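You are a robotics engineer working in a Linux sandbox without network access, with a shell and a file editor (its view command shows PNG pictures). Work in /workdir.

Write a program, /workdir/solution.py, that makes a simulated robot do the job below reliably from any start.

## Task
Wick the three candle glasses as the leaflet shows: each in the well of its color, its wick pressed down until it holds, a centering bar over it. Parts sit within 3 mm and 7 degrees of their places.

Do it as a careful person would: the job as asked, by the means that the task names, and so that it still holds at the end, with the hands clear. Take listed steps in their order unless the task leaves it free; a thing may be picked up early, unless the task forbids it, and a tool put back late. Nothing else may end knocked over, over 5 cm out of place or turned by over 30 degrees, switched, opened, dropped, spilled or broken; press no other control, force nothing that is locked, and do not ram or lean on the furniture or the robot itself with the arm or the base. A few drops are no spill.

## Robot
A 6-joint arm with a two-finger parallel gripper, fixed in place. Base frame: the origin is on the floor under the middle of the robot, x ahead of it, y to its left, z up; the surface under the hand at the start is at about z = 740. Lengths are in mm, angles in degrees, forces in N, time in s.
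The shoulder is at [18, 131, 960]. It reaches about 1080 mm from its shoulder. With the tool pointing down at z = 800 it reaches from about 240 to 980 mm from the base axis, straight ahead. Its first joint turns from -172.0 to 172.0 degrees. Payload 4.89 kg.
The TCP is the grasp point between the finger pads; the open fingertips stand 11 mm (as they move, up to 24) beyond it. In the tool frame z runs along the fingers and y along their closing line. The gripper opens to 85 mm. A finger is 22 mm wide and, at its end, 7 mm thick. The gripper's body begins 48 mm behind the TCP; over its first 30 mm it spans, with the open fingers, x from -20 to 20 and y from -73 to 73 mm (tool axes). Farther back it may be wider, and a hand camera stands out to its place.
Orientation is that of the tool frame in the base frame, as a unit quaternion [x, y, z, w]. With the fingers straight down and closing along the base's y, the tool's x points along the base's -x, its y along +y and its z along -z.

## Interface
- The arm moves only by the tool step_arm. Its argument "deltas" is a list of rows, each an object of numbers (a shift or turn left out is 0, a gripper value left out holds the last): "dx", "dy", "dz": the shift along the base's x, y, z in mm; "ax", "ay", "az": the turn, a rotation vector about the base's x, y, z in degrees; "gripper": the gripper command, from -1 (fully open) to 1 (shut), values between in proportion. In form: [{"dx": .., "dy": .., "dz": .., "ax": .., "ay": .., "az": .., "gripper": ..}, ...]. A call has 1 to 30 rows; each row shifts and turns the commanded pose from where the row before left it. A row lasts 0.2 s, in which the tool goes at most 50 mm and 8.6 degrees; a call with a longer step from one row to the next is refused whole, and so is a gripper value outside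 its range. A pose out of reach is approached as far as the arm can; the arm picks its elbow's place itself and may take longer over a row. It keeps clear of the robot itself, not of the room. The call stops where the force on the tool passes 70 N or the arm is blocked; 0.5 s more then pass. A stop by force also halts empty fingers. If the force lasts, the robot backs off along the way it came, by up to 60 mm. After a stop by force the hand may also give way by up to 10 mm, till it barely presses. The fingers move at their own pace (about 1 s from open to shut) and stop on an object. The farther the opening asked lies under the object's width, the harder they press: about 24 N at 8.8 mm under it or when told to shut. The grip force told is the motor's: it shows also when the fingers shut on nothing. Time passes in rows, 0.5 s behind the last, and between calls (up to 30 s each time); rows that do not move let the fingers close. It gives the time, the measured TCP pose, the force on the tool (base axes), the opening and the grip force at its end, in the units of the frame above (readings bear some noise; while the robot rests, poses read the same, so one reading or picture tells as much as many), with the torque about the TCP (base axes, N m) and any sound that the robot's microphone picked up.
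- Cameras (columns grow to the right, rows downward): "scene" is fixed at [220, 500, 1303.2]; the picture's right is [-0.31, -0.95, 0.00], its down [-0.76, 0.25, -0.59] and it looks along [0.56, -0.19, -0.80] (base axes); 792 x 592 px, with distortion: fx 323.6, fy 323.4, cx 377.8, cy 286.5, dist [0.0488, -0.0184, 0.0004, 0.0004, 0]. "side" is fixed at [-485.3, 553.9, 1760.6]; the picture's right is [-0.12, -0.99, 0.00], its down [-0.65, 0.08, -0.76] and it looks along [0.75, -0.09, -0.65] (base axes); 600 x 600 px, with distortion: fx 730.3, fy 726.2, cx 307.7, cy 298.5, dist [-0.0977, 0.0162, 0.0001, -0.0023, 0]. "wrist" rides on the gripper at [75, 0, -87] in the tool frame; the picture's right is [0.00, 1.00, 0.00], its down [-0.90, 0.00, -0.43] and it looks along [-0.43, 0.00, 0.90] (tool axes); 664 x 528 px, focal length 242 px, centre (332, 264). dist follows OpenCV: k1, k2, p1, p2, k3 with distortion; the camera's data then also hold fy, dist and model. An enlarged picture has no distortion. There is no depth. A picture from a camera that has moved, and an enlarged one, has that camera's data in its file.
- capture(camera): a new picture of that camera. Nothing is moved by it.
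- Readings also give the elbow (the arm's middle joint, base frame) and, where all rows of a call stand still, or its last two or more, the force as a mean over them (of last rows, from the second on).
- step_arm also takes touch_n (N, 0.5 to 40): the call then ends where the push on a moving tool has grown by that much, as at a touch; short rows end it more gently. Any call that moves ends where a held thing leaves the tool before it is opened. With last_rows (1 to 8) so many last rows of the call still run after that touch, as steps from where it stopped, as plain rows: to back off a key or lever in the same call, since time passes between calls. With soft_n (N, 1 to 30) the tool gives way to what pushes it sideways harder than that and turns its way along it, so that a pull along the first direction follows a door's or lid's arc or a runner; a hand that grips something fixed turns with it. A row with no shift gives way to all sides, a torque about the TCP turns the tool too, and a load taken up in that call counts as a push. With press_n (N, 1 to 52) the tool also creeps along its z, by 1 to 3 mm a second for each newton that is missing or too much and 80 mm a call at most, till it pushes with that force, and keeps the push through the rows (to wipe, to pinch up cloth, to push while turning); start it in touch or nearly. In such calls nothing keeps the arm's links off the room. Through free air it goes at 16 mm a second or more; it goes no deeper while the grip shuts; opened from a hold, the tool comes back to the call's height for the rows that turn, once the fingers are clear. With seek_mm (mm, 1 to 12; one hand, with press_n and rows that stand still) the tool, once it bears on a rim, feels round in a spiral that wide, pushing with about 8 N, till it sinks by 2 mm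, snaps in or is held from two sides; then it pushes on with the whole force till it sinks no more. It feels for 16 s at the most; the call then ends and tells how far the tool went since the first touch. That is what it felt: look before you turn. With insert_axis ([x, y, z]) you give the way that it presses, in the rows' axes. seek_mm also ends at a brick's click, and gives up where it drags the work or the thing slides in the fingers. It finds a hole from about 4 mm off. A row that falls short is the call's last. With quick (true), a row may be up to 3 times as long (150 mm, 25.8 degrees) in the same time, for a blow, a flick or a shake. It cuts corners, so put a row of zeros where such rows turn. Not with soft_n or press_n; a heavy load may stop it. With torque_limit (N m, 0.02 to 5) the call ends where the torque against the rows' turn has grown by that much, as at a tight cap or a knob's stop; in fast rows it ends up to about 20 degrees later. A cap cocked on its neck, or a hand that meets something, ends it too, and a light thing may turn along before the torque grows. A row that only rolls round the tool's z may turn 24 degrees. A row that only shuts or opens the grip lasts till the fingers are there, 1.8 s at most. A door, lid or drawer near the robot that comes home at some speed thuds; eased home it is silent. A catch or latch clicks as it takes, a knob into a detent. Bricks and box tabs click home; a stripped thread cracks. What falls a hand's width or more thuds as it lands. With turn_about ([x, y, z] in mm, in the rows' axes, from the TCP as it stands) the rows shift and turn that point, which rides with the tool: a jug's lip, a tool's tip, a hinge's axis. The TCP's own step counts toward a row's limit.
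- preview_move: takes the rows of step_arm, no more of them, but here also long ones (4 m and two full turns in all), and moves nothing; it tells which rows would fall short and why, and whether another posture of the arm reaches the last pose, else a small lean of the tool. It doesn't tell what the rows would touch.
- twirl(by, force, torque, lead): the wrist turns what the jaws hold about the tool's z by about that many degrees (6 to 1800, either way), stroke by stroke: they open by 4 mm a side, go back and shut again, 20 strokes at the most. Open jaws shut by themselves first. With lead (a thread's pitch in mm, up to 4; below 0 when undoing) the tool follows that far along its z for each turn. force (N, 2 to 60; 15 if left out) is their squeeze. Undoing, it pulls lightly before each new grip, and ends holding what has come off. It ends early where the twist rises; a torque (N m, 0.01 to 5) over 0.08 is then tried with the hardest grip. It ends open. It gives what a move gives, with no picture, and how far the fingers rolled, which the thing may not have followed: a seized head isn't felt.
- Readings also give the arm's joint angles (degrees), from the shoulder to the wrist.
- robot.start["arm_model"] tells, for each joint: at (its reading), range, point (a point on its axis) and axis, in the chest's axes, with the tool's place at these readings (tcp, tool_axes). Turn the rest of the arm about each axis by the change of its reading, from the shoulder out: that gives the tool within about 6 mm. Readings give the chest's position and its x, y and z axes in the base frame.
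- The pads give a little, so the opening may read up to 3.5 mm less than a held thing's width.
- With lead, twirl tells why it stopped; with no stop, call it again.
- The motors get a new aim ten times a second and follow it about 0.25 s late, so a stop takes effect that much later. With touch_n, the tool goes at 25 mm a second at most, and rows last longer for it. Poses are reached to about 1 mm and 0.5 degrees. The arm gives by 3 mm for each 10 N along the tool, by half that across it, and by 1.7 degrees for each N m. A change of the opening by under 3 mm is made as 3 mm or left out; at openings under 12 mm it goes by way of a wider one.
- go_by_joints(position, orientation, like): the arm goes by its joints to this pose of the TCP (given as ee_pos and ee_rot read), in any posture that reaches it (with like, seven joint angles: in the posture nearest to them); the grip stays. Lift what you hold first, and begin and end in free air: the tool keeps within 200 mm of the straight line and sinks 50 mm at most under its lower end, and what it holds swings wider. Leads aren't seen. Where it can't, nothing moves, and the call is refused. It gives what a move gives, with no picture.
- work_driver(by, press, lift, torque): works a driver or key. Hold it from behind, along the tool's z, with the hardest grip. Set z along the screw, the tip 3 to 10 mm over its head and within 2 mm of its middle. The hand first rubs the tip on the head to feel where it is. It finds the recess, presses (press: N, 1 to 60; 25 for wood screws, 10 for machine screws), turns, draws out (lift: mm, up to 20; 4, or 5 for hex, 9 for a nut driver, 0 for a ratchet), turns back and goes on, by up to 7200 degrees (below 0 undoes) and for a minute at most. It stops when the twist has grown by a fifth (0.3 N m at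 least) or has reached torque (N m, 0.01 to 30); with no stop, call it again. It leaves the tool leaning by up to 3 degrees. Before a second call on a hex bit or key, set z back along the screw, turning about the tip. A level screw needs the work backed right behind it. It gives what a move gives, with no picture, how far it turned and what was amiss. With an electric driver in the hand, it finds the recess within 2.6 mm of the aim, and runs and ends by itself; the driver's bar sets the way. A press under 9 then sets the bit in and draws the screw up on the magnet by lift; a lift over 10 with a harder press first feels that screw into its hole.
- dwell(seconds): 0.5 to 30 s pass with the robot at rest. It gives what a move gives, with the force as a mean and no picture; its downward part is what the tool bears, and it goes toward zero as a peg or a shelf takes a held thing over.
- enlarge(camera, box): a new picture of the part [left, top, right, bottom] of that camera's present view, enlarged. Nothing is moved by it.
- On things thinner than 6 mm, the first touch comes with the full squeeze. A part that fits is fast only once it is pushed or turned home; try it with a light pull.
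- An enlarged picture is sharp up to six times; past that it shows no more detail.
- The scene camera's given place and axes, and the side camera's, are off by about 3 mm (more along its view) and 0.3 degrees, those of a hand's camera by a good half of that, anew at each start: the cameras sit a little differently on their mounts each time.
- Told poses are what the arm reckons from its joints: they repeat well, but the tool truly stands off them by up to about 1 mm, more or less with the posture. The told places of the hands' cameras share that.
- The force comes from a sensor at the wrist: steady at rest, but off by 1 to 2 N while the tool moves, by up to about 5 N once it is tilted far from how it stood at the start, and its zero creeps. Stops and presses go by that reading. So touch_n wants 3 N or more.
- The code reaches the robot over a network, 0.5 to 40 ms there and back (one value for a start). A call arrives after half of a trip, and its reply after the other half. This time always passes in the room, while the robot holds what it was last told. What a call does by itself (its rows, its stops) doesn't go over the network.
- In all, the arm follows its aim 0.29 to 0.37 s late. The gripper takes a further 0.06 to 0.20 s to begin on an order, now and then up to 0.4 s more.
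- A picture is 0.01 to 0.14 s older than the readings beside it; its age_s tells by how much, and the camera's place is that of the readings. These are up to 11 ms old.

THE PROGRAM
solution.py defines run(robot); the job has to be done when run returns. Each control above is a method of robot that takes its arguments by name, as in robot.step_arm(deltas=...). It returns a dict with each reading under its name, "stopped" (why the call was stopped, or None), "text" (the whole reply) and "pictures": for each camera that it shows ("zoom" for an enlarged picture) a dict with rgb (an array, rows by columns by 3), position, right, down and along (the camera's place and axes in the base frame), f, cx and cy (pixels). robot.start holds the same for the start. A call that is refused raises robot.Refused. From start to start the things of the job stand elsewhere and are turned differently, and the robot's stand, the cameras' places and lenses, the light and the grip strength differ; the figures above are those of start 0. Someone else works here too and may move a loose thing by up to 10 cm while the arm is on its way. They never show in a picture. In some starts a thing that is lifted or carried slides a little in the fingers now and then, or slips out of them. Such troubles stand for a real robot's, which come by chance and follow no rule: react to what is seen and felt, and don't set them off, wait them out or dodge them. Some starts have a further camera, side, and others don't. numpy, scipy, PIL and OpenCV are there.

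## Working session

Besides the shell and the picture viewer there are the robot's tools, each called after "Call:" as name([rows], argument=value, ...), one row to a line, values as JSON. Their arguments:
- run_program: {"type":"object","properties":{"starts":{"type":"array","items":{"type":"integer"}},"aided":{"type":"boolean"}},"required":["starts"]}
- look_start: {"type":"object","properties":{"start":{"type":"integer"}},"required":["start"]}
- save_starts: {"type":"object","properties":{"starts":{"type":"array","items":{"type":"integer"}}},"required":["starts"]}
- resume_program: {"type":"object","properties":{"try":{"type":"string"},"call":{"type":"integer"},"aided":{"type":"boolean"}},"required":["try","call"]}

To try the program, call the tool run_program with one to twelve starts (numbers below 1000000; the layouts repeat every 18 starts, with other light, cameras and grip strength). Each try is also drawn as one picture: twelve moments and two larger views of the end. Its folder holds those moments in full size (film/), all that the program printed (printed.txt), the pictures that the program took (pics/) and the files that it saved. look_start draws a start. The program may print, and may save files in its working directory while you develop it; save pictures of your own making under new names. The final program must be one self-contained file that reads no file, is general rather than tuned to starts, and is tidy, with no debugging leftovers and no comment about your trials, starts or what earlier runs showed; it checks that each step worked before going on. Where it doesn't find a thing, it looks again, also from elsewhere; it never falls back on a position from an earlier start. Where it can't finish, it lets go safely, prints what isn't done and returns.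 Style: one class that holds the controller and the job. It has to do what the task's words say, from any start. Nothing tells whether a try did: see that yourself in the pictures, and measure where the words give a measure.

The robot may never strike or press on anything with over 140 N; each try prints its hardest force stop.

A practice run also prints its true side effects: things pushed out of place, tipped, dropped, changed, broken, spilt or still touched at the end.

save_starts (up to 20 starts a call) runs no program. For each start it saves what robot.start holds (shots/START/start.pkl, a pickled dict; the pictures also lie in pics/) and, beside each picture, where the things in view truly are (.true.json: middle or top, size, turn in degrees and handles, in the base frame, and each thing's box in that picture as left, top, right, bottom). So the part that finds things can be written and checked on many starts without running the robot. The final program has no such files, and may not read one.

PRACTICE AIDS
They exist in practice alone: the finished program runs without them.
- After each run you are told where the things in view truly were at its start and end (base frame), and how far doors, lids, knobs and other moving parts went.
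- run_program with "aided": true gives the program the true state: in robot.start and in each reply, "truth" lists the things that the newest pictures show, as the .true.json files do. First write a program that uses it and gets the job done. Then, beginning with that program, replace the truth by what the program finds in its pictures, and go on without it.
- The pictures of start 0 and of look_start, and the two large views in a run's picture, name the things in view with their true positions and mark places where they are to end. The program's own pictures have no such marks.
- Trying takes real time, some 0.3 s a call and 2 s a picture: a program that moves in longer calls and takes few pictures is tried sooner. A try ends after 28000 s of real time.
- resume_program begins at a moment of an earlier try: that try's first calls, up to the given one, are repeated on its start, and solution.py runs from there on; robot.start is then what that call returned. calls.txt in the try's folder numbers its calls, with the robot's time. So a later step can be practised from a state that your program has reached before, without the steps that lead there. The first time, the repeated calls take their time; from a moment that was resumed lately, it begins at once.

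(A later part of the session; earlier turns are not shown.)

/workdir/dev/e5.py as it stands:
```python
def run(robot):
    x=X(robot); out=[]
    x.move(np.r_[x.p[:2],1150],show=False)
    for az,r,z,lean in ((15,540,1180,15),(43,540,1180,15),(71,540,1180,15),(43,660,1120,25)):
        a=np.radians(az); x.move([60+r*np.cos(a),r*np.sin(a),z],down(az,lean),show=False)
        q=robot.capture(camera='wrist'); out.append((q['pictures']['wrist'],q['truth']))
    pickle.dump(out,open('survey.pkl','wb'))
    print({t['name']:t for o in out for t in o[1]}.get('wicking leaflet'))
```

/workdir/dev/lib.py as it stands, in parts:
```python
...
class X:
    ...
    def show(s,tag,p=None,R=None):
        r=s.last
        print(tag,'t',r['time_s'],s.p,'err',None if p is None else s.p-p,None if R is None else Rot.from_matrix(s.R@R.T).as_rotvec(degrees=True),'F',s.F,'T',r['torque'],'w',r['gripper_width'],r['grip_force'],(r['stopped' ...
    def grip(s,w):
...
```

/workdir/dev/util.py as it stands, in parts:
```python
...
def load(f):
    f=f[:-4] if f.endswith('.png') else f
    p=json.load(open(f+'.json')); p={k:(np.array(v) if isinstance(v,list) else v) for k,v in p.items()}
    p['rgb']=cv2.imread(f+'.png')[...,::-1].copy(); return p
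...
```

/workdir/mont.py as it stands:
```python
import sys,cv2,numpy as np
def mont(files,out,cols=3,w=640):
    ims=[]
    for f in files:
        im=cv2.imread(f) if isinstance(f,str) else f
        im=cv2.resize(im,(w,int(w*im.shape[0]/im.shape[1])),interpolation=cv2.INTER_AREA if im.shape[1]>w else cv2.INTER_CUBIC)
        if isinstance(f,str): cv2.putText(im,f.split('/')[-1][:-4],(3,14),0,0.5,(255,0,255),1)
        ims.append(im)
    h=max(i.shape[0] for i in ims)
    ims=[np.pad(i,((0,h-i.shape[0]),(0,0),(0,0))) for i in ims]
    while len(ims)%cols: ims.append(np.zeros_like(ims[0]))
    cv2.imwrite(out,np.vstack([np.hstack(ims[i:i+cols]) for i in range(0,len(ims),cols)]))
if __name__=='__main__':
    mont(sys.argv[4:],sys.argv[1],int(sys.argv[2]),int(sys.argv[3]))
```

```bash
cd /workdir; mkdir -p src; cat > src/p0_head.py <<'E'
"""Wick three candle glasses: glasses into their wells, wicks pressed home, centering bars on top.

Everything is found with the hand camera, which is first calibrated on the tray. Poses are 4 x 4
matrices in the base frame (mm). A thing's origin is the middle of its foot, with z along its
upright axis and x along its length.
"""
from types import SimpleNamespace

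import cv2
import numpy as np
from scipy.optimize import least_squares
from scipy.spatial.transform import Rotation


class CandleWicker:
    """The arm's controller, its eyes and the job."""

    # Hue of each glass and of its label, in degrees, with the table's grey as white.
    HUES = {"yellow": 51, "green": 128, "blue": -143}

    # Sizes of the parts.
    TRAY = (-150, 150, -62, 42, 22)  # x from, x to, y from, y to, height; wells lie on y = 0
    WELL_X, WELL_RADIUS, WELL_FLOOR = (-100, 0, 100), 27.6, 8
    LABEL = (-35, 35, -58, -34)
    GLASS_RADIUS, GLASS_HEIGHT, GLASS_FLOOR = 27, 66, 6
    STAND = (-90, 90, -25, 25, 18)
    SOCKET_X, SOCKET_RADIUS, SOCKET_FLOOR = (-60, 0, 60), 10.8, 6
    WICK_LENGTH, WICK_WIDTH, TAB_RADIUS = 111, 3, 10
    BAR = (-40, 40, -9, 9, 14)
    BAR_STEP, BAR_HOLE = 4, 2.3
    LEAFLET_HALF, LEAFLET_BACK, LEAFLET_HEIGHT = 210, 125, 268

    # The hand.
    FULL_OPENING = 85
    TOOL_DOWN = np.diag([-1.0, 1.0, -1.0])
    CAMERA_PLACE = np.array([75.0, 0.0, -87.0])

E
cat > src/p2_geom.py <<'E'
    # ------------------------------------------------------------------ geometry

    @staticmethod
    def pose(position=(0, 0, 0), turn=(0, 0, 0)):
        """A pose from a position and a rotation (a matrix, or a rotation vector in degrees)."""
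        pose = np.eye(4)
        is_matrix = np.ndim(turn) == 2
        pose[:3, :3] = turn if is_matrix else Rotation.from_rotvec(turn, degrees=True).as_matrix()
        pose[:3, 3] = position
        return pose

    @staticmethod
    def apply(pose, points):
        return np.asarray(points, float) @ pose[:3, :3].T + pose[:3, 3]

    @staticmethod
    def turn_between(start, end):
        """Rotation vector (base axes, degrees) that takes one pose's axes to another's."""
        return Rotation.from_matrix(end[:3, :3] @ start[:3, :3].T).as_rotvec(degrees=True)

    @staticmethod
    def heading(vector):
        return np.degrees(np.arctan2(vector[1], vector[0]))

    @staticmethod
    def wrap(angle):
        return (angle + 180) % 360 - 180

    @staticmethod
    def distance(a, b):
        return np.linalg.norm(a[:3, 3] - b[:3, 3])

    def raised(self, pose, height):
        return self.pose((0, 0, height)) @ pose

    def tool_pose(self, position, yaw, lean=0.0, roll=0.0):
        """Fingers down, the camera looking toward yaw; lean tips the fingers that way."""
        tilt = Rotation.from_euler("ZYX", [yaw, -lean, roll], degrees=True).as_matrix()
        return self.pose(position, tilt @ self.TOOL_DOWN)

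    @staticmethod
    def circle(radius, z, x=0.0, corners=48):
        angle = np.linspace(0, 2 * np.pi, corners, endpoint=False)
        return np.c_[x + radius * np.cos(angle), radius * np.sin(angle), np.full(corners, z)]

    @staticmethod
    def rectangle(x0, x1, y0, y1, z):
        return np.array([[x0, y0, z], [x1, y0, z], [x1, y1, z], [x0, y1, z]], float)

    def corners(self, kind):
        """Points, in the thing's own frame, whose convex hull is its outline."""
        if kind in self.HUES:
            rings = ((self.GLASS_RADIUS - 2, 0), (self.GLASS_RADIUS, 2),
                     (self.GLASS_RADIUS, self.GLASS_HEIGHT))
            return np.vstack([self.circle(radius, z) for radius, z in rings])
        if kind == "wick":
            return self.circle(self.TAB_RADIUS, 1, corners=24)
        if kind == "leaflet":
            half, back, top = self.LEAFLET_HALF, self.LEAFLET_BACK, self.LEAFLET_HEIGHT
            return np.array([[-half, 0, 0], [half, 0, 0], [half, back, top], [-half, back, top]])
        *sides, top = {"tray": self.TRAY, "stand": self.STAND, "bar": self.BAR}[kind]
        foot = self.BAR_STEP if kind == "bar" else 0
        return np.vstack([self.rectangle(*sides, foot), self.rectangle(*sides, top)])

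    def surface(self, kind):
        """Points spread over the thing, in its own frame, to keep the hand clear of."""
        if kind in self.HUES:
            levels = np.linspace(0, self.GLASS_HEIGHT, 9)
            return np.vstack([self.circle(self.GLASS_RADIUS, z, corners=32) for z in levels])
        if kind == "wick":
            stem = np.linspace((0, 0, 0), (0, 0, self.WICK_LENGTH), 24)
            return np.vstack([stem, self.corners(kind)])
        if kind == "leaflet":
            half, back, top = self.LEAFLET_HALF, self.LEAFLET_BACK, self.LEAFLET_HEIGHT
            x, s = (a.ravel() for a in np.meshgrid(np.linspace(-half, half, 36),
                                                   np.linspace(-1, 1, 51)))
            return np.c_[x, back * (1 + s), top * (1 - abs(s))]
        x0, x1, y0, y1, top = {"tray": self.TRAY, "stand": self.STAND, "bar": self.BAR}[kind]
        x, y, z = np.meshgrid(np.linspace(x0, x1, int(x1 - x0) // 5 + 1),
                              np.linspace(y0, y1, int(y1 - y0) // 5 + 1), (top / 2, top))
        shell = (z == top) | np.isin(x, (x0, x1)) | np.isin(y, (y0, y1))
        return np.c_[x[shell], y[shell], z[shell]]

E
cat > src/p3_see.py <<'E'
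    # ------------------------------------------------------------------ pictures

    def make_view(self, picture):
        """A picture of the hand camera with its told pose and a mask that leaves out the hand."""
        axes = np.c_[picture["right"], picture["down"], picture["along"]]
        view = SimpleNamespace(
            rgb=picture["rgb"].astype(np.float32) + 4, colours=None,
            told=self.pose(picture["position"], Rotation.from_matrix(axes).as_matrix()),
            lens=np.array([[picture["f"], 0, picture["cx"] - 0.5],
                           [0, picture["f"], picture["cy"] - 0.5], [0, 0, 1]]))
        view.free = np.ones(view.rgb.shape[:2], np.float32)
        for low, high in self.finger_boxes(self.opening):
            for side in (1, -1):
                box = np.array(np.meshgrid(*zip(low, high))).reshape(3, -1).T * (1, side, 1)
                self.blank(view, view.free, self.apply(self.tool, box))
        return view

    def camera(self, view):
        return view.told @ self.mount

    def project(self, view, points):
        local = self.apply(np.linalg.inv(self.camera(view)), points)
        return (local @ view.lens.T)[..., :2] / np.maximum(local[..., 2:], 10)

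    def blank(self, view, mask, points):
        """Zero the mask where the convex hull of the points shows."""
        pixels = np.clip(self.project(view, points), -2e4, 2e4).round().astype(np.int32)
        cv2.fillConvexPoly(mask, cv2.convexHull(pixels), 0)

    @staticmethod
    def sample(image, pixels):
        pixels = np.asarray(pixels, np.float32)
        grid = pixels.reshape(-1, pixels.shape[-2], 2)
        values = cv2.remap(image, grid[..., 0], grid[..., 1], cv2.INTER_LINEAR)
        return values.reshape(pixels.shape[:-1] + image.shape[2:])

    def capture(self):
        return self.make_view(self.robot.capture(camera="wrist")["pictures"]["wrist"])

    def zoom(self, points, margin=12):
        """An enlarged view of the points, and of margin mm around them."""
        here = SimpleNamespace(told=self.tool @ self.told_mount, lens=self.lens)
        points = np.atleast_2d(points)
        pixels = self.project(here, points)
        extra = margin * self.lens[0, 0] / np.linalg.norm(points.mean(0) - here.told[:3, 3])
        low = np.clip(pixels.min(0) - extra, 0, self.picture_size - 60)
        high = np.clip(pixels.max(0) + extra, low + 60, self.picture_size)
        reply = self.robot.enlarge(camera="wrist", box=[int(edge) for edge in (*low, *high)])
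        return self.make_view(reply["pictures"]["zoom"])

    def take_white(self, view):
        """The table under the hand gives the colour that counts as neutral."""
        patch = np.mgrid[-100:150:5, -120:120:5].reshape(2, -1).T + self.tool[:2, 3]
        pixels = self.project(view, np.c_[patch, np.full(len(patch), self.table)])
        rgb = self.sample(view.rgb, pixels)[self.sample(view.free, pixels) > 0.9]
        self.white = np.median(rgb, 0)

    def colours(self, view):
        """For each kind of surface, an image of how well each pixel matches it (0 to 1)."""
        if view.colours is not None:
            return view.colours

        def ramp(values, start, end):
            return np.clip((values - start) / (end - start), 0, 1).astype(np.float32)

        def near(centre, width):
            return ramp(abs(self.wrap(hue - centre)), 1.5 * width, width)

        balanced = cv2.GaussianBlur(view.rgb, (0, 0), 0.7) / self.white
        r, g, b = np.log(balanced).transpose(2, 0, 1)
        u, v = r - (g + b) / 2, 0.866 * (g - b)
        hue, strength, light = np.degrees(np.arctan2(v, u)), np.hypot(u, v), balanced.mean(2)
        grey = (strength < 0.06) & (view.free > 0) & (light > 0.45)
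        if grey.mean() > 0.05:
            light /= np.median(light[grey])
        view.colours = {
            "yellow": near(self.HUES["yellow"], 9) * ramp(strength, 0.3, 0.45),
            "green": near(self.HUES["green"], 36) * ramp(strength, 0.1, 0.17),
            "blue": near(self.HUES["blue"], 24) * ramp(strength, 0.12, 0.22),
            "bar": near(26, 10) * ramp(strength, 0.35, 0.5) * ramp(light, 0.55, 0.7),
            "stand": near(20, 20) * ramp(strength, 0.12, 0.22) * ramp(light, 0.75, 0.62),
            "tray": near(52, 16) * ramp(strength, 0.1, 0.16) * ramp(light, 0.9, 1.1),
            "leaflet": ramp(strength, 0.2, 0.14) * ramp(light, 1.05, 1.25),
            "table": ramp(strength, 0.14, 0.09) * ramp(light, 0.4, 0.55) * ramp(light, 1.3, 1.15)}
        view.colours["yellow"] *= np.maximum(ramp(light, 1.05, 0.9), ramp(strength, 0.55, 0.7))
        return view.colours

    # ------------------------------------------------------------------ coarse search

    def template(self, kind, yaw, cell):
        """Top-view masks of a thing and of the band around it, and the heights they hold at."""
        boxes = {"tray": self.TRAY, "stand": self.STAND, "bar": self.BAR,
                 "leaflet": (-self.LEAFLET_HALF, self.LEAFLET_HALF, 0, 24, 8)}
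        if kind in self.HUES:
            size, heights = self.GLASS_RADIUS, (4, 33, 62)
        else:
            x0, x1, y0, y1, top = boxes[kind]
            size, heights = np.hypot(x1, y1 - y0), (top - 2,)
        span = int((size + 30) / cell)
        north, east = np.mgrid[-span:span + 1, -span:span + 1] * cell
        cos, sin = np.cos(np.radians(yaw)), np.sin(np.radians(yaw))
        x, y = cos * east + sin * north, cos * north - sin * east
        if kind in self.HUES:
            gap = np.hypot(x, y) - self.GLASS_RADIUS
        else:
            gap = np.maximum.reduce([x0 - x, x - x1, y0 - y, y - y1])
        inside, band = gap < -1, (gap > 4) & (gap < 18)
        if kind == "leaflet":
            band &= y < y1
        if kind == "tray":
            x0, x1, y0, y1 = self.LABEL
            along = np.min([abs(x - middle) for middle in self.WELL_X], 0)
            labels = (along < x1) & (y > y0) & (y < y1)
            inside &= ~labels & (np.hypot(along, y) > self.WELL_RADIUS)
            band |= labels
        return [(mask / mask.sum()).astype(np.float32) for mask in (inside, band)], heights

    def search(self, views, kind, centre, radius, most=1):
        """Poses near centre, best first, where a thing's colour and shape show on the table."""
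        cell = 4.0 if kind in ("tray", "leaflet") else 3.0
        cells = int(2 * radius / cell)
        origin = np.asarray(centre[:2]) - radius
        heights = self.template(kind, 0, cell)[1]
        seen, match, table = np.zeros((3, cells, cells), np.float32)
        for view in views:
            usable = view.free.copy()
            for fixture in ("tray", "leaflet"):
                for thing in self.all_of(fixture) if fixture != kind else ():
                    self.blank(view, usable, self.apply(thing.pose, self.corners(fixture)))
            colours = self.colours(view)
            layers = np.dstack([usable, usable * colours[kind], usable * colours["table"]])
            for height in heights:
                plane = np.array([[cell, 0, origin[0]], [0, cell, origin[1]],
                                  [0, 0, self.table + height], [0, 0, 1]])
                warp = view.lens @ np.linalg.inv(self.camera(view))[:3] @ plane
                flat = cv2.warpPerspective(layers, warp, (cells, cells),
                                           flags=cv2.INTER_LINEAR | cv2.WARP_INVERSE_MAP)
                flat[np.tensordot(warp[2, 1::-1], np.indices((cells, cells)), 1) < -warp[2, 2]] = 0
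                for total, layer in zip((seen, match, table), flat.transpose(2, 0, 1)):
                    total += layer / len(heights)
        weight = np.minimum(seen, 1)
        match, table = (layer * weight / np.maximum(seen, 1e-3) for layer in (match, table))

        def blur(layer, mask):
            return cv2.filter2D(layer, -1, mask, borderType=cv2.BORDER_CONSTANT)

        yaws = {"tray": range(0, 360, 5), "leaflet": range(0, 360, 4),
                "stand": range(0, 180, 6), "bar": range(0, 180, 9)}.get(kind, (0,))
        best, best_yaw = np.zeros((2, cells, cells), np.float32)
        for yaw in yaws:
            (inside, band), _ = self.template(kind, yaw, cell)
            around = np.maximum(blur(weight, band), 0.2)
            score = (blur(match, inside) / np.maximum(blur(weight, inside), 0.6)
                     - blur(match, band) / around)
            score *= np.clip(blur(table, band) / around / 0.3, 0, 1)
            best_yaw[score > best] = yaw
            best = np.maximum(best, score)
        found = []
        while len(found) < most and best.max() > 0.3:
            row, column = np.unravel_index(best.argmax(), best.shape)
            place = (*(origin + cell * np.array([column, row])), self.table)
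            found.append(self.pose(place, (0, 0, best_yaw[row, column])))
            self.scores.append(best.max())
            cv2.circle(best, (int(column), int(row)), int(36 / cell), 0, -1)
        return found

    # ------------------------------------------------------------------ fitting outlines

    def contrast(self, view, kind):
        """An image in which the thing is brighter than what lies around it."""
        rgb = cv2.GaussianBlur(view.rgb, (0, 0), 0.8) / self.white
        r, g, b = np.log(rgb).transpose(2, 0, 1)
        if kind in ("tray", "leaflet"):
            return rgb.mean(2)
        if kind == "bar":
            return 1.5 * (r - g)
        if kind == "stand":
            return r - 1.5 * g
        darkest = np.minimum.reduce([r, g, b])
        return 0.5 * np.maximum.reduce([r, g, b]) - darkest

    def outlines(self, view, kind, pose):
        """Closed lines on the thing, in its own frame, with its bright side always on one hand."""
        if kind == "tray":
            top = self.TRAY[4]
            label = self.rectangle(*self.LABEL, top + 0.3)
            return ([self.rectangle(*self.TRAY)]
                    + [self.circle(self.WELL_RADIUS, top, x)[::-1] for x in self.WELL_X]
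                    + [label[::-1] + (x, 0, 0) for x in self.WELL_X])
        corners = self.corners(kind)
        pixels = self.project(view, self.apply(pose, corners)).astype(np.float32)
        return [corners[cv2.convexHull(pixels, clockwise=True, returnPoints=False).ravel()]]

    def edges(self, view, image, kind, pose, reach):
        """Points of the outlines, the picture's edges within reach mm of them, and their normals.

        Also gives how many points could be looked at.
        """
        starts, ends = (np.vstack([np.roll(line, shift, 0)
                                   for line in self.outlines(view, kind, pose)])
                        for shift in (0, -1))
        spacing = 8 if kind == "leaflet" else 2.5
        counts = np.maximum(np.linalg.norm(ends - starts, axis=1) // spacing, 1).astype(int)
        share = np.concatenate([(np.arange(n) + 0.5) / n for n in counts])[:, None]
        sides = np.repeat(ends - starts, counts, 0)
        points = np.repeat(starts, counts, 0) + share * sides
        pixels = self.project(view, self.apply(pose, points))
        along = self.project(view, self.apply(pose, points + 0.01 * sides)) - pixels
        along /= np.linalg.norm(along, axis=1, keepdims=True) + 1e-9
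        outward = along[:, ::-1] * (-1, 1)
        depth = self.apply(np.linalg.inv(self.camera(view)) @ pose, points)[:, 2]
        scale = view.lens[0, 0] / np.median(depth)
        width = np.ceil(max(reach * scale, 1.5)) + 1.5
        offsets = np.arange(-width, width + 0.1, 0.5)
        rays = pixels[:, None] + offsets[:, None] * outward[:, None]
        profile = np.mean([self.sample(image, rays + k * along[:, None]) for k in (-1.5, 0, 1.5)], 0)
        drop, offsets = profile[:, :-4] - profile[:, 4:], offsets[2:-2]
        peak = (drop * np.exp(-0.5 * (offsets / width) ** 2)).argmax(1)
        peak = np.clip(peak, 1, len(offsets) - 2)
        a, b, c = (drop[np.arange(len(points)), peak + k] for k in (-1, 0, 1))
        shift = offsets[peak] + np.clip(0.25 * (a - c) / np.minimum(a - 2 * b + c, -1e-6), -1, 1)
        visible = (self.sample(view.free, rays).min(1) > 0.99) & (depth > 20)
        good = visible & (b > 0.035)
        found = pixels + shift[:, None] * outward
        return points[good], found[good], outward[good] / max(scale, 1.5), visible.sum()

    def fit(self, views, kind, pose, vary, spreads, reaches=(8, 5, 3, 1.5, 1)):
        """Lay a thing's outlines on the edges in the views.

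        vary(pose, values) gives the pose changed by the free values, which are expected to lie
        within spreads. Returns the pose and the share of its visible outline that lies on edges.
        """
        images = [self.contrast(view, kind) for view in views]
        values = np.zeros(len(spreads))
        for reach in reaches:
            now = vary(pose, values)
            edges = [self.edges(view, image, kind, now, reach) for view, image in zip(views, images)]
            if sum(len(edge[0]) for edge in edges) < 12:
                return pose, 0.0

            def misses(trial):
                moved = vary(pose, trial)
                parts = [((self.project(view, self.apply(moved, points)) - found) * normals).sum(1)
                         for view, (points, found, normals, _) in zip(views, edges)]
                return np.concatenate(parts + [0.15 * trial / np.asarray(spreads)])

            result = least_squares(misses, values, loss="cauchy", f_scale=0.2 * reach, max_nfev=12)
            values = result.x
        on_edge = (abs(result.fun[:-len(spreads)]) < 0.5).sum()
        return vary(pose, values), on_edge / max(sum(edge[3] for edge in edges), 40)

    def fit_on_table(self, views, kind, pose, reaches=(8, 5, 3, 1.5, 1)):
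        def slide(start, values):
            return start @ self.pose((*values[:2], 0), (0, 0, values[2]))
        return self.fit(views, kind, pose, slide, (10, 10, 10), reaches)

    def all_of(self, kind):
        return [thing for thing in self.things if thing.kind == kind]

E
cat > src/p5_boxes.py <<'E'
    @staticmethod
    def finger_reach(opening):
        """How far the fingertips stand beyond the TCP at this opening."""
        return np.sqrt(57 ** 2 - (opening / 2 - 6) ** 2) - 32.7

    def finger_boxes(self, opening):
        """Boxes round one pad, its finger, its links and half of the palm (tool frame, y > 0)."""
        pad, tip = opening / 2, self.finger_reach(opening)
        return np.array([[(-11.5, pad, tip - 38), (11.5, pad + 7.5, tip)],
                         [(-8, pad + 3, tip - 38), (8, pad + 15, tip - 4)],
                         [(-20, pad + 1, -60), (20, pad + 31, tip - 36)],
                         [(-20, 0, -78), (20, 73, -48)]])
E
cat > dev/offline.py <<'E'
import sys; sys.path.insert(0,'/workdir/dev'); sys.path.insert(0,'/workdir')
import glob,pickle,time,json
import numpy as np,cv2
np.set_printoptions(precision=2,suppress=True,linewidth=160)
def build():
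    src=''.join(open(f).read() for f in sorted(glob.glob('/workdir/src/p*.py')))
    ns={}; exec(compile(src,'sol','exec'),ns); return ns['CandleWicker'],ns
CW,ns=build()
from types import SimpleNamespace as NS
MOUNT=CW.pose((75,0,-87),np.array([[0,1,0],[-0.9028,0,-0.43],[-0.43,0,0.9028]]).T)
def bare(white=None):
    j=CW.__new__(CW); j.mount=np.eye(4); j.table=740.; j.things=[]; j.opening=85.; j.scores=[]; j.white=white; return j
def view_of(j,p,opening=85):
    j.opening=opening
    j.tool=CW.pose(p['position'],np.c_[p['right'],p['down'],p['along']])@np.linalg.inv(MOUNT); return j.make_view(p)
def draw(j,v,things,scale=1):
    im=np.clip(v.rgb-4,0,255).astype(np.uint8)[...,::-1].copy(); im[v.free==0]=im[v.free==0]//2+np.array([60,0,60],np.uint8)
    im=cv2.resize(im,None,fx=scale,fy=scale,interpolation=cv2.INTER_CUBIC)
    for k,P in things:
        for l in j.outlines(v,k,P):
            cv2.polylines(im,[(((j.project(v,j.apply(P,l))+.5)*scale-.5)*16).round().astype(np.int32)],True,(0,0,255),1,cv2.LINE_AA,4)
    return im
E
cat > /tmp/d.py <<'E'
import sys; sys.path.insert(0,'/workdir/dev')
from offline import *
from mont import mont
ims=[]
for s in range(3):
    j=bare(); d=pickle.load(open(f'/workdir/shots/{s}/start.pkl','rb')); j.take_white(view_of(j,d['pictures']['wrist']))
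    S=pickle.load(open(f'/workdir/runs/007_start{s}/survey.pkl','rb'))
    V=[view_of(j,p) for p,_ in S[:3]]; T={(t['name'],tuple(t['centre'])):t for _,tt in S for t in tt}
    for k in ('tray','leaflet','stand','yellow','green','blue','bar'):
        t0=time.time(); j.scores=[]
        F=j.search(V,k,(560,560),620,most=5 if k=='bar' else 2); t1=time.time()
        for i,(P,sc) in enumerate(zip(F,j.scores)):
            Q,q=j.fit_on_table(V,k,P,(12,8,5,3,2,2))
            near=min(T.values(),key=lambda t:np.linalg.norm(np.array(t['centre'][:2])-Q[:2,3]))
            print(s,k,'%.2f'%sc,P[:2,3],Q[:2,3],'%.1f q %.2f'%(j.heading(Q[:,0]),q),near['name'],Q[:2,3]-near['centre'][:2],near['yaw'],'%.1f s'%(t1-t0))
            if i==0 or k=='bar': j.things.append(NS(kind=k,pose=Q))
    ims.append(draw(j,V[1],[(t.kind,t.pose) for t in j.things],1.5))
mont(ims[:2],'/workdir/m.png',2,996)
E
python3 /tmp/d.py
```

```text
0 tray 0.89 [588. 588.] [586.91 586.41] -45.1 q 0.82 green candle glass [-24.09 -85.59] -148.0 1.8 s
0 tray 0.55 [656. 520.] [657.29 515.84] -45.1 q 0.56 candle wick [-119.71  107.84] -73.0 1.8 s
0 leaflet 0.84 [724. 708.] [726.31 705.83] -45.8 q 0.69 green candle glass [115.31  33.83] -148.0 1.8 s
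0 leaflet 0.75 [748. 680.] [763.77 666.92] -45.8 q 0.52 green candle glass [152.77  -5.08] -148.0 1.8 s
0 stand 0.86 [789. 351.] [794.62 350.89] 107.2 q 0.73 candle wick [-0.38 -0.11] -73.0 1.9 s
0 stand 0.59 [801. 315.] [804.7  318.22] 107.4 q 0.52 candle wick [-8.3  24.22] -73.0 1.9 s
0 yellow 0.68 [330. 717.] [329.65 716.26] 134.8 q 0.85 yellow candle glass [0.65 0.26] 140.0 0.1 s
0 yellow 0.48 [177. 372.] [171.11 360.07] -3.5 q 0.15 centering bar [-249.89 -264.93] -30.0 0.1 s
0 green 0.56 [612. 669.] [613.36 672.62] 40.7 q 0.74 green candle glass [2.36 0.62] -148.0 0.1 s
0 green 0.34 [627. 702.] [613.58 672.59] -81.6 q 0.73 green candle glass [2.58 0.59] -148.0 0.1 s
0 blue 0.63 [549. 780.] [547.1  777.28] 134.9 q 0.80 blue candle glass [1.1  0.28] -178.0 0.1 s
0 bar 0.93 [531. 291.] [531.4  290.19] 128.4 q 0.66 centering bar [0.4  1.19] -51.0 0.7 s
0 bar 0.88 [927. 459.] [926.95 460.06] 12.2 q 0.97 centering bar [-0.05  0.06] -167.0 0.7 s
0 bar 0.87 [423. 624.] [422.48 624.64] 151.5 q 0.67 centering bar [ 1.48 -0.36] -30.0 0.7 s
0 bar 0.60 [459. 612.] [456.27 611.05] 162.0 q 0.30 centering bar [ 35.27 -13.95] -30.0 0.7 s
0 bar 0.47 [555. 264.] [546.4  271.37] 128.9 q 0.39 centering bar [ 15.4  -17.63] -51.0 0.7 s
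1 tray 0.89 [552. 556.] [549.75 552.84] -44.9 q 0.69 blue candle glass [-31.25 -81.16] 145.0 1.6 s
1 tray 0.56 [620. 484.] [620.29 482.47] -44.9 q 0.48 centering bar [-105.71  -30.53] 150.0 1.6 s
1 leaflet 0.87 [704. 648.] [703.32 651.68] -44.6 q 0.54 blue candle glass [122.32  17.68] 145.0 1.8 s
1 leaflet 0.76 [676. 672.] [678.24 676.05] -44.6 q 0.36 blue candle glass [97.24 42.05] 145.0 1.8 s
1 stand 0.87 [810. 342.] [815.06 342.91] 136.3 q 0.55 candle wick [-1.94  2.91] -45.0 1.9 s
1 stand 0.65 [783. 366.] [795.35 361.57] 134.9 q 0.35 candle wick [ 20.35 -20.43] -45.0 1.9 s
1 yellow 0.67 [336. 741.] [335.38 739.45] -0.0 q 0.80 yellow candle glass [-1.62  2.45] -48.0 0.1 s
1 green 0.67 [399. 852.] [399.05 850.73] -2.7 q 0.80 green candle glass [-1.95  2.73] -152.0 0.1 s
1 green 0.33 [405. 888.] [399.06 850.74] -2.7 q 0.81 green candle glass [-1.94  2.74] -152.0 0.1 s
1 blue 0.56 [579. 636.] [580.69 637.47] 43.1 q 0.60 blue candle glass [-0.31  3.47] 145.0 0.1 s
1 bar 0.96 [600. 291.] [602.77 288.87] 135.1 q 0.72 centering bar [-1.23  1.87] 135.0 0.7 s
1 bar 0.96 [450. 483.] [451.83 481.86] 108.7 q 0.68 centering bar [-1.17  2.86] 109.0 0.7 s
1 bar 0.90 [723. 516.] [723.77 513.92] 149.8 q 0.83 centering bar [-2.23  0.92] 150.0 0.7 s
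1 bar 0.47 [465. 450.] [464.8  444.94] 110.5 q 0.33 centering bar [ 11.8  -34.06] 109.0 0.7 s
1 bar 0.46 [627. 267.] [610.65 280.95] 135.5 q 0.53 centering bar [ 6.65 -6.05] 135.0 0.7 s
2 tray 0.89 [624. 552.] [621.36 550.56] -44.9 q 0.71 yellow candle glass [-44.64 -61.44] 122.0 1.6 s
2 tray 0.56 [692. 484.] [692.14 479.97] -45.0 q 0.50 centering bar [55.14 90.97] -33.0 1.6 s
2 leaflet 0.86 [712. 672.] [711.28 675.06] -43.6 q 0.60 yellow candle glass [45.28 63.06] 122.0 1.9 s
2 leaflet 0.75 [684. 700.] [685.21 699.72] -43.7 q 0.42 yellow candle glass [19.21 87.72] 122.0 1.9 s
2 stand 0.90 [831. 354.] [838.66 355.21] 138.5 q 0.53 candle wick [-0.34  1.21] -42.0 2.2 s
2 stand 0.64 [804. 378.] [810.71 380.37] 137.7 q 0.37 candle wick [ 16.71 -13.63] -42.0 2.2 s
2 yellow 0.52 [666. 612.] [667.89 613.78] 54.7 q 0.62 yellow candle glass [1.89 1.78] 122.0 0.1 s
2 yellow 0.34 [690. 639.] [668.58 614.53] 63.3 q 0.64 yellow candle glass [2.58 2.53] 122.0 0.1 s
2 green 0.67 [420. 627.] [419.41 627.6 ] -1.7 q 0.70 green candle glass [1.41 1.6 ] -93.0 0.1 s
2 blue 0.67 [363. 726.] [363.93 724.6 ] 0.1 q 0.83 blue candle glass [ 0.93 -1.4 ] 92.0 0.1 s
2 bar 0.96 [795. 150.] [795.61 151.54] 61.1 q 0.92 centering bar [-0.39  1.54] -119.0 0.7 s
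2 bar 0.93 [639. 387.] [638.31 388.32] 147.0 q 0.84 centering bar [ 1.31 -0.68] -33.0 0.7 s
2 bar 0.86 [909. 525.] [908.73 525.76] 34.5 q 0.78 centering bar [-1.27  0.76] 35.0 0.7 s
2 bar 0.47 [609. 408.] [628.08 394.9 ] 146.9 q 0.62 centering bar [-8.92  5.9 ] -33.0 0.7 s
2 bar 0.46 [813. 183.] [798.48 157.17] 60.2 q 0.73 centering bar [2.48 7.17] -119.0 0.7 s
```

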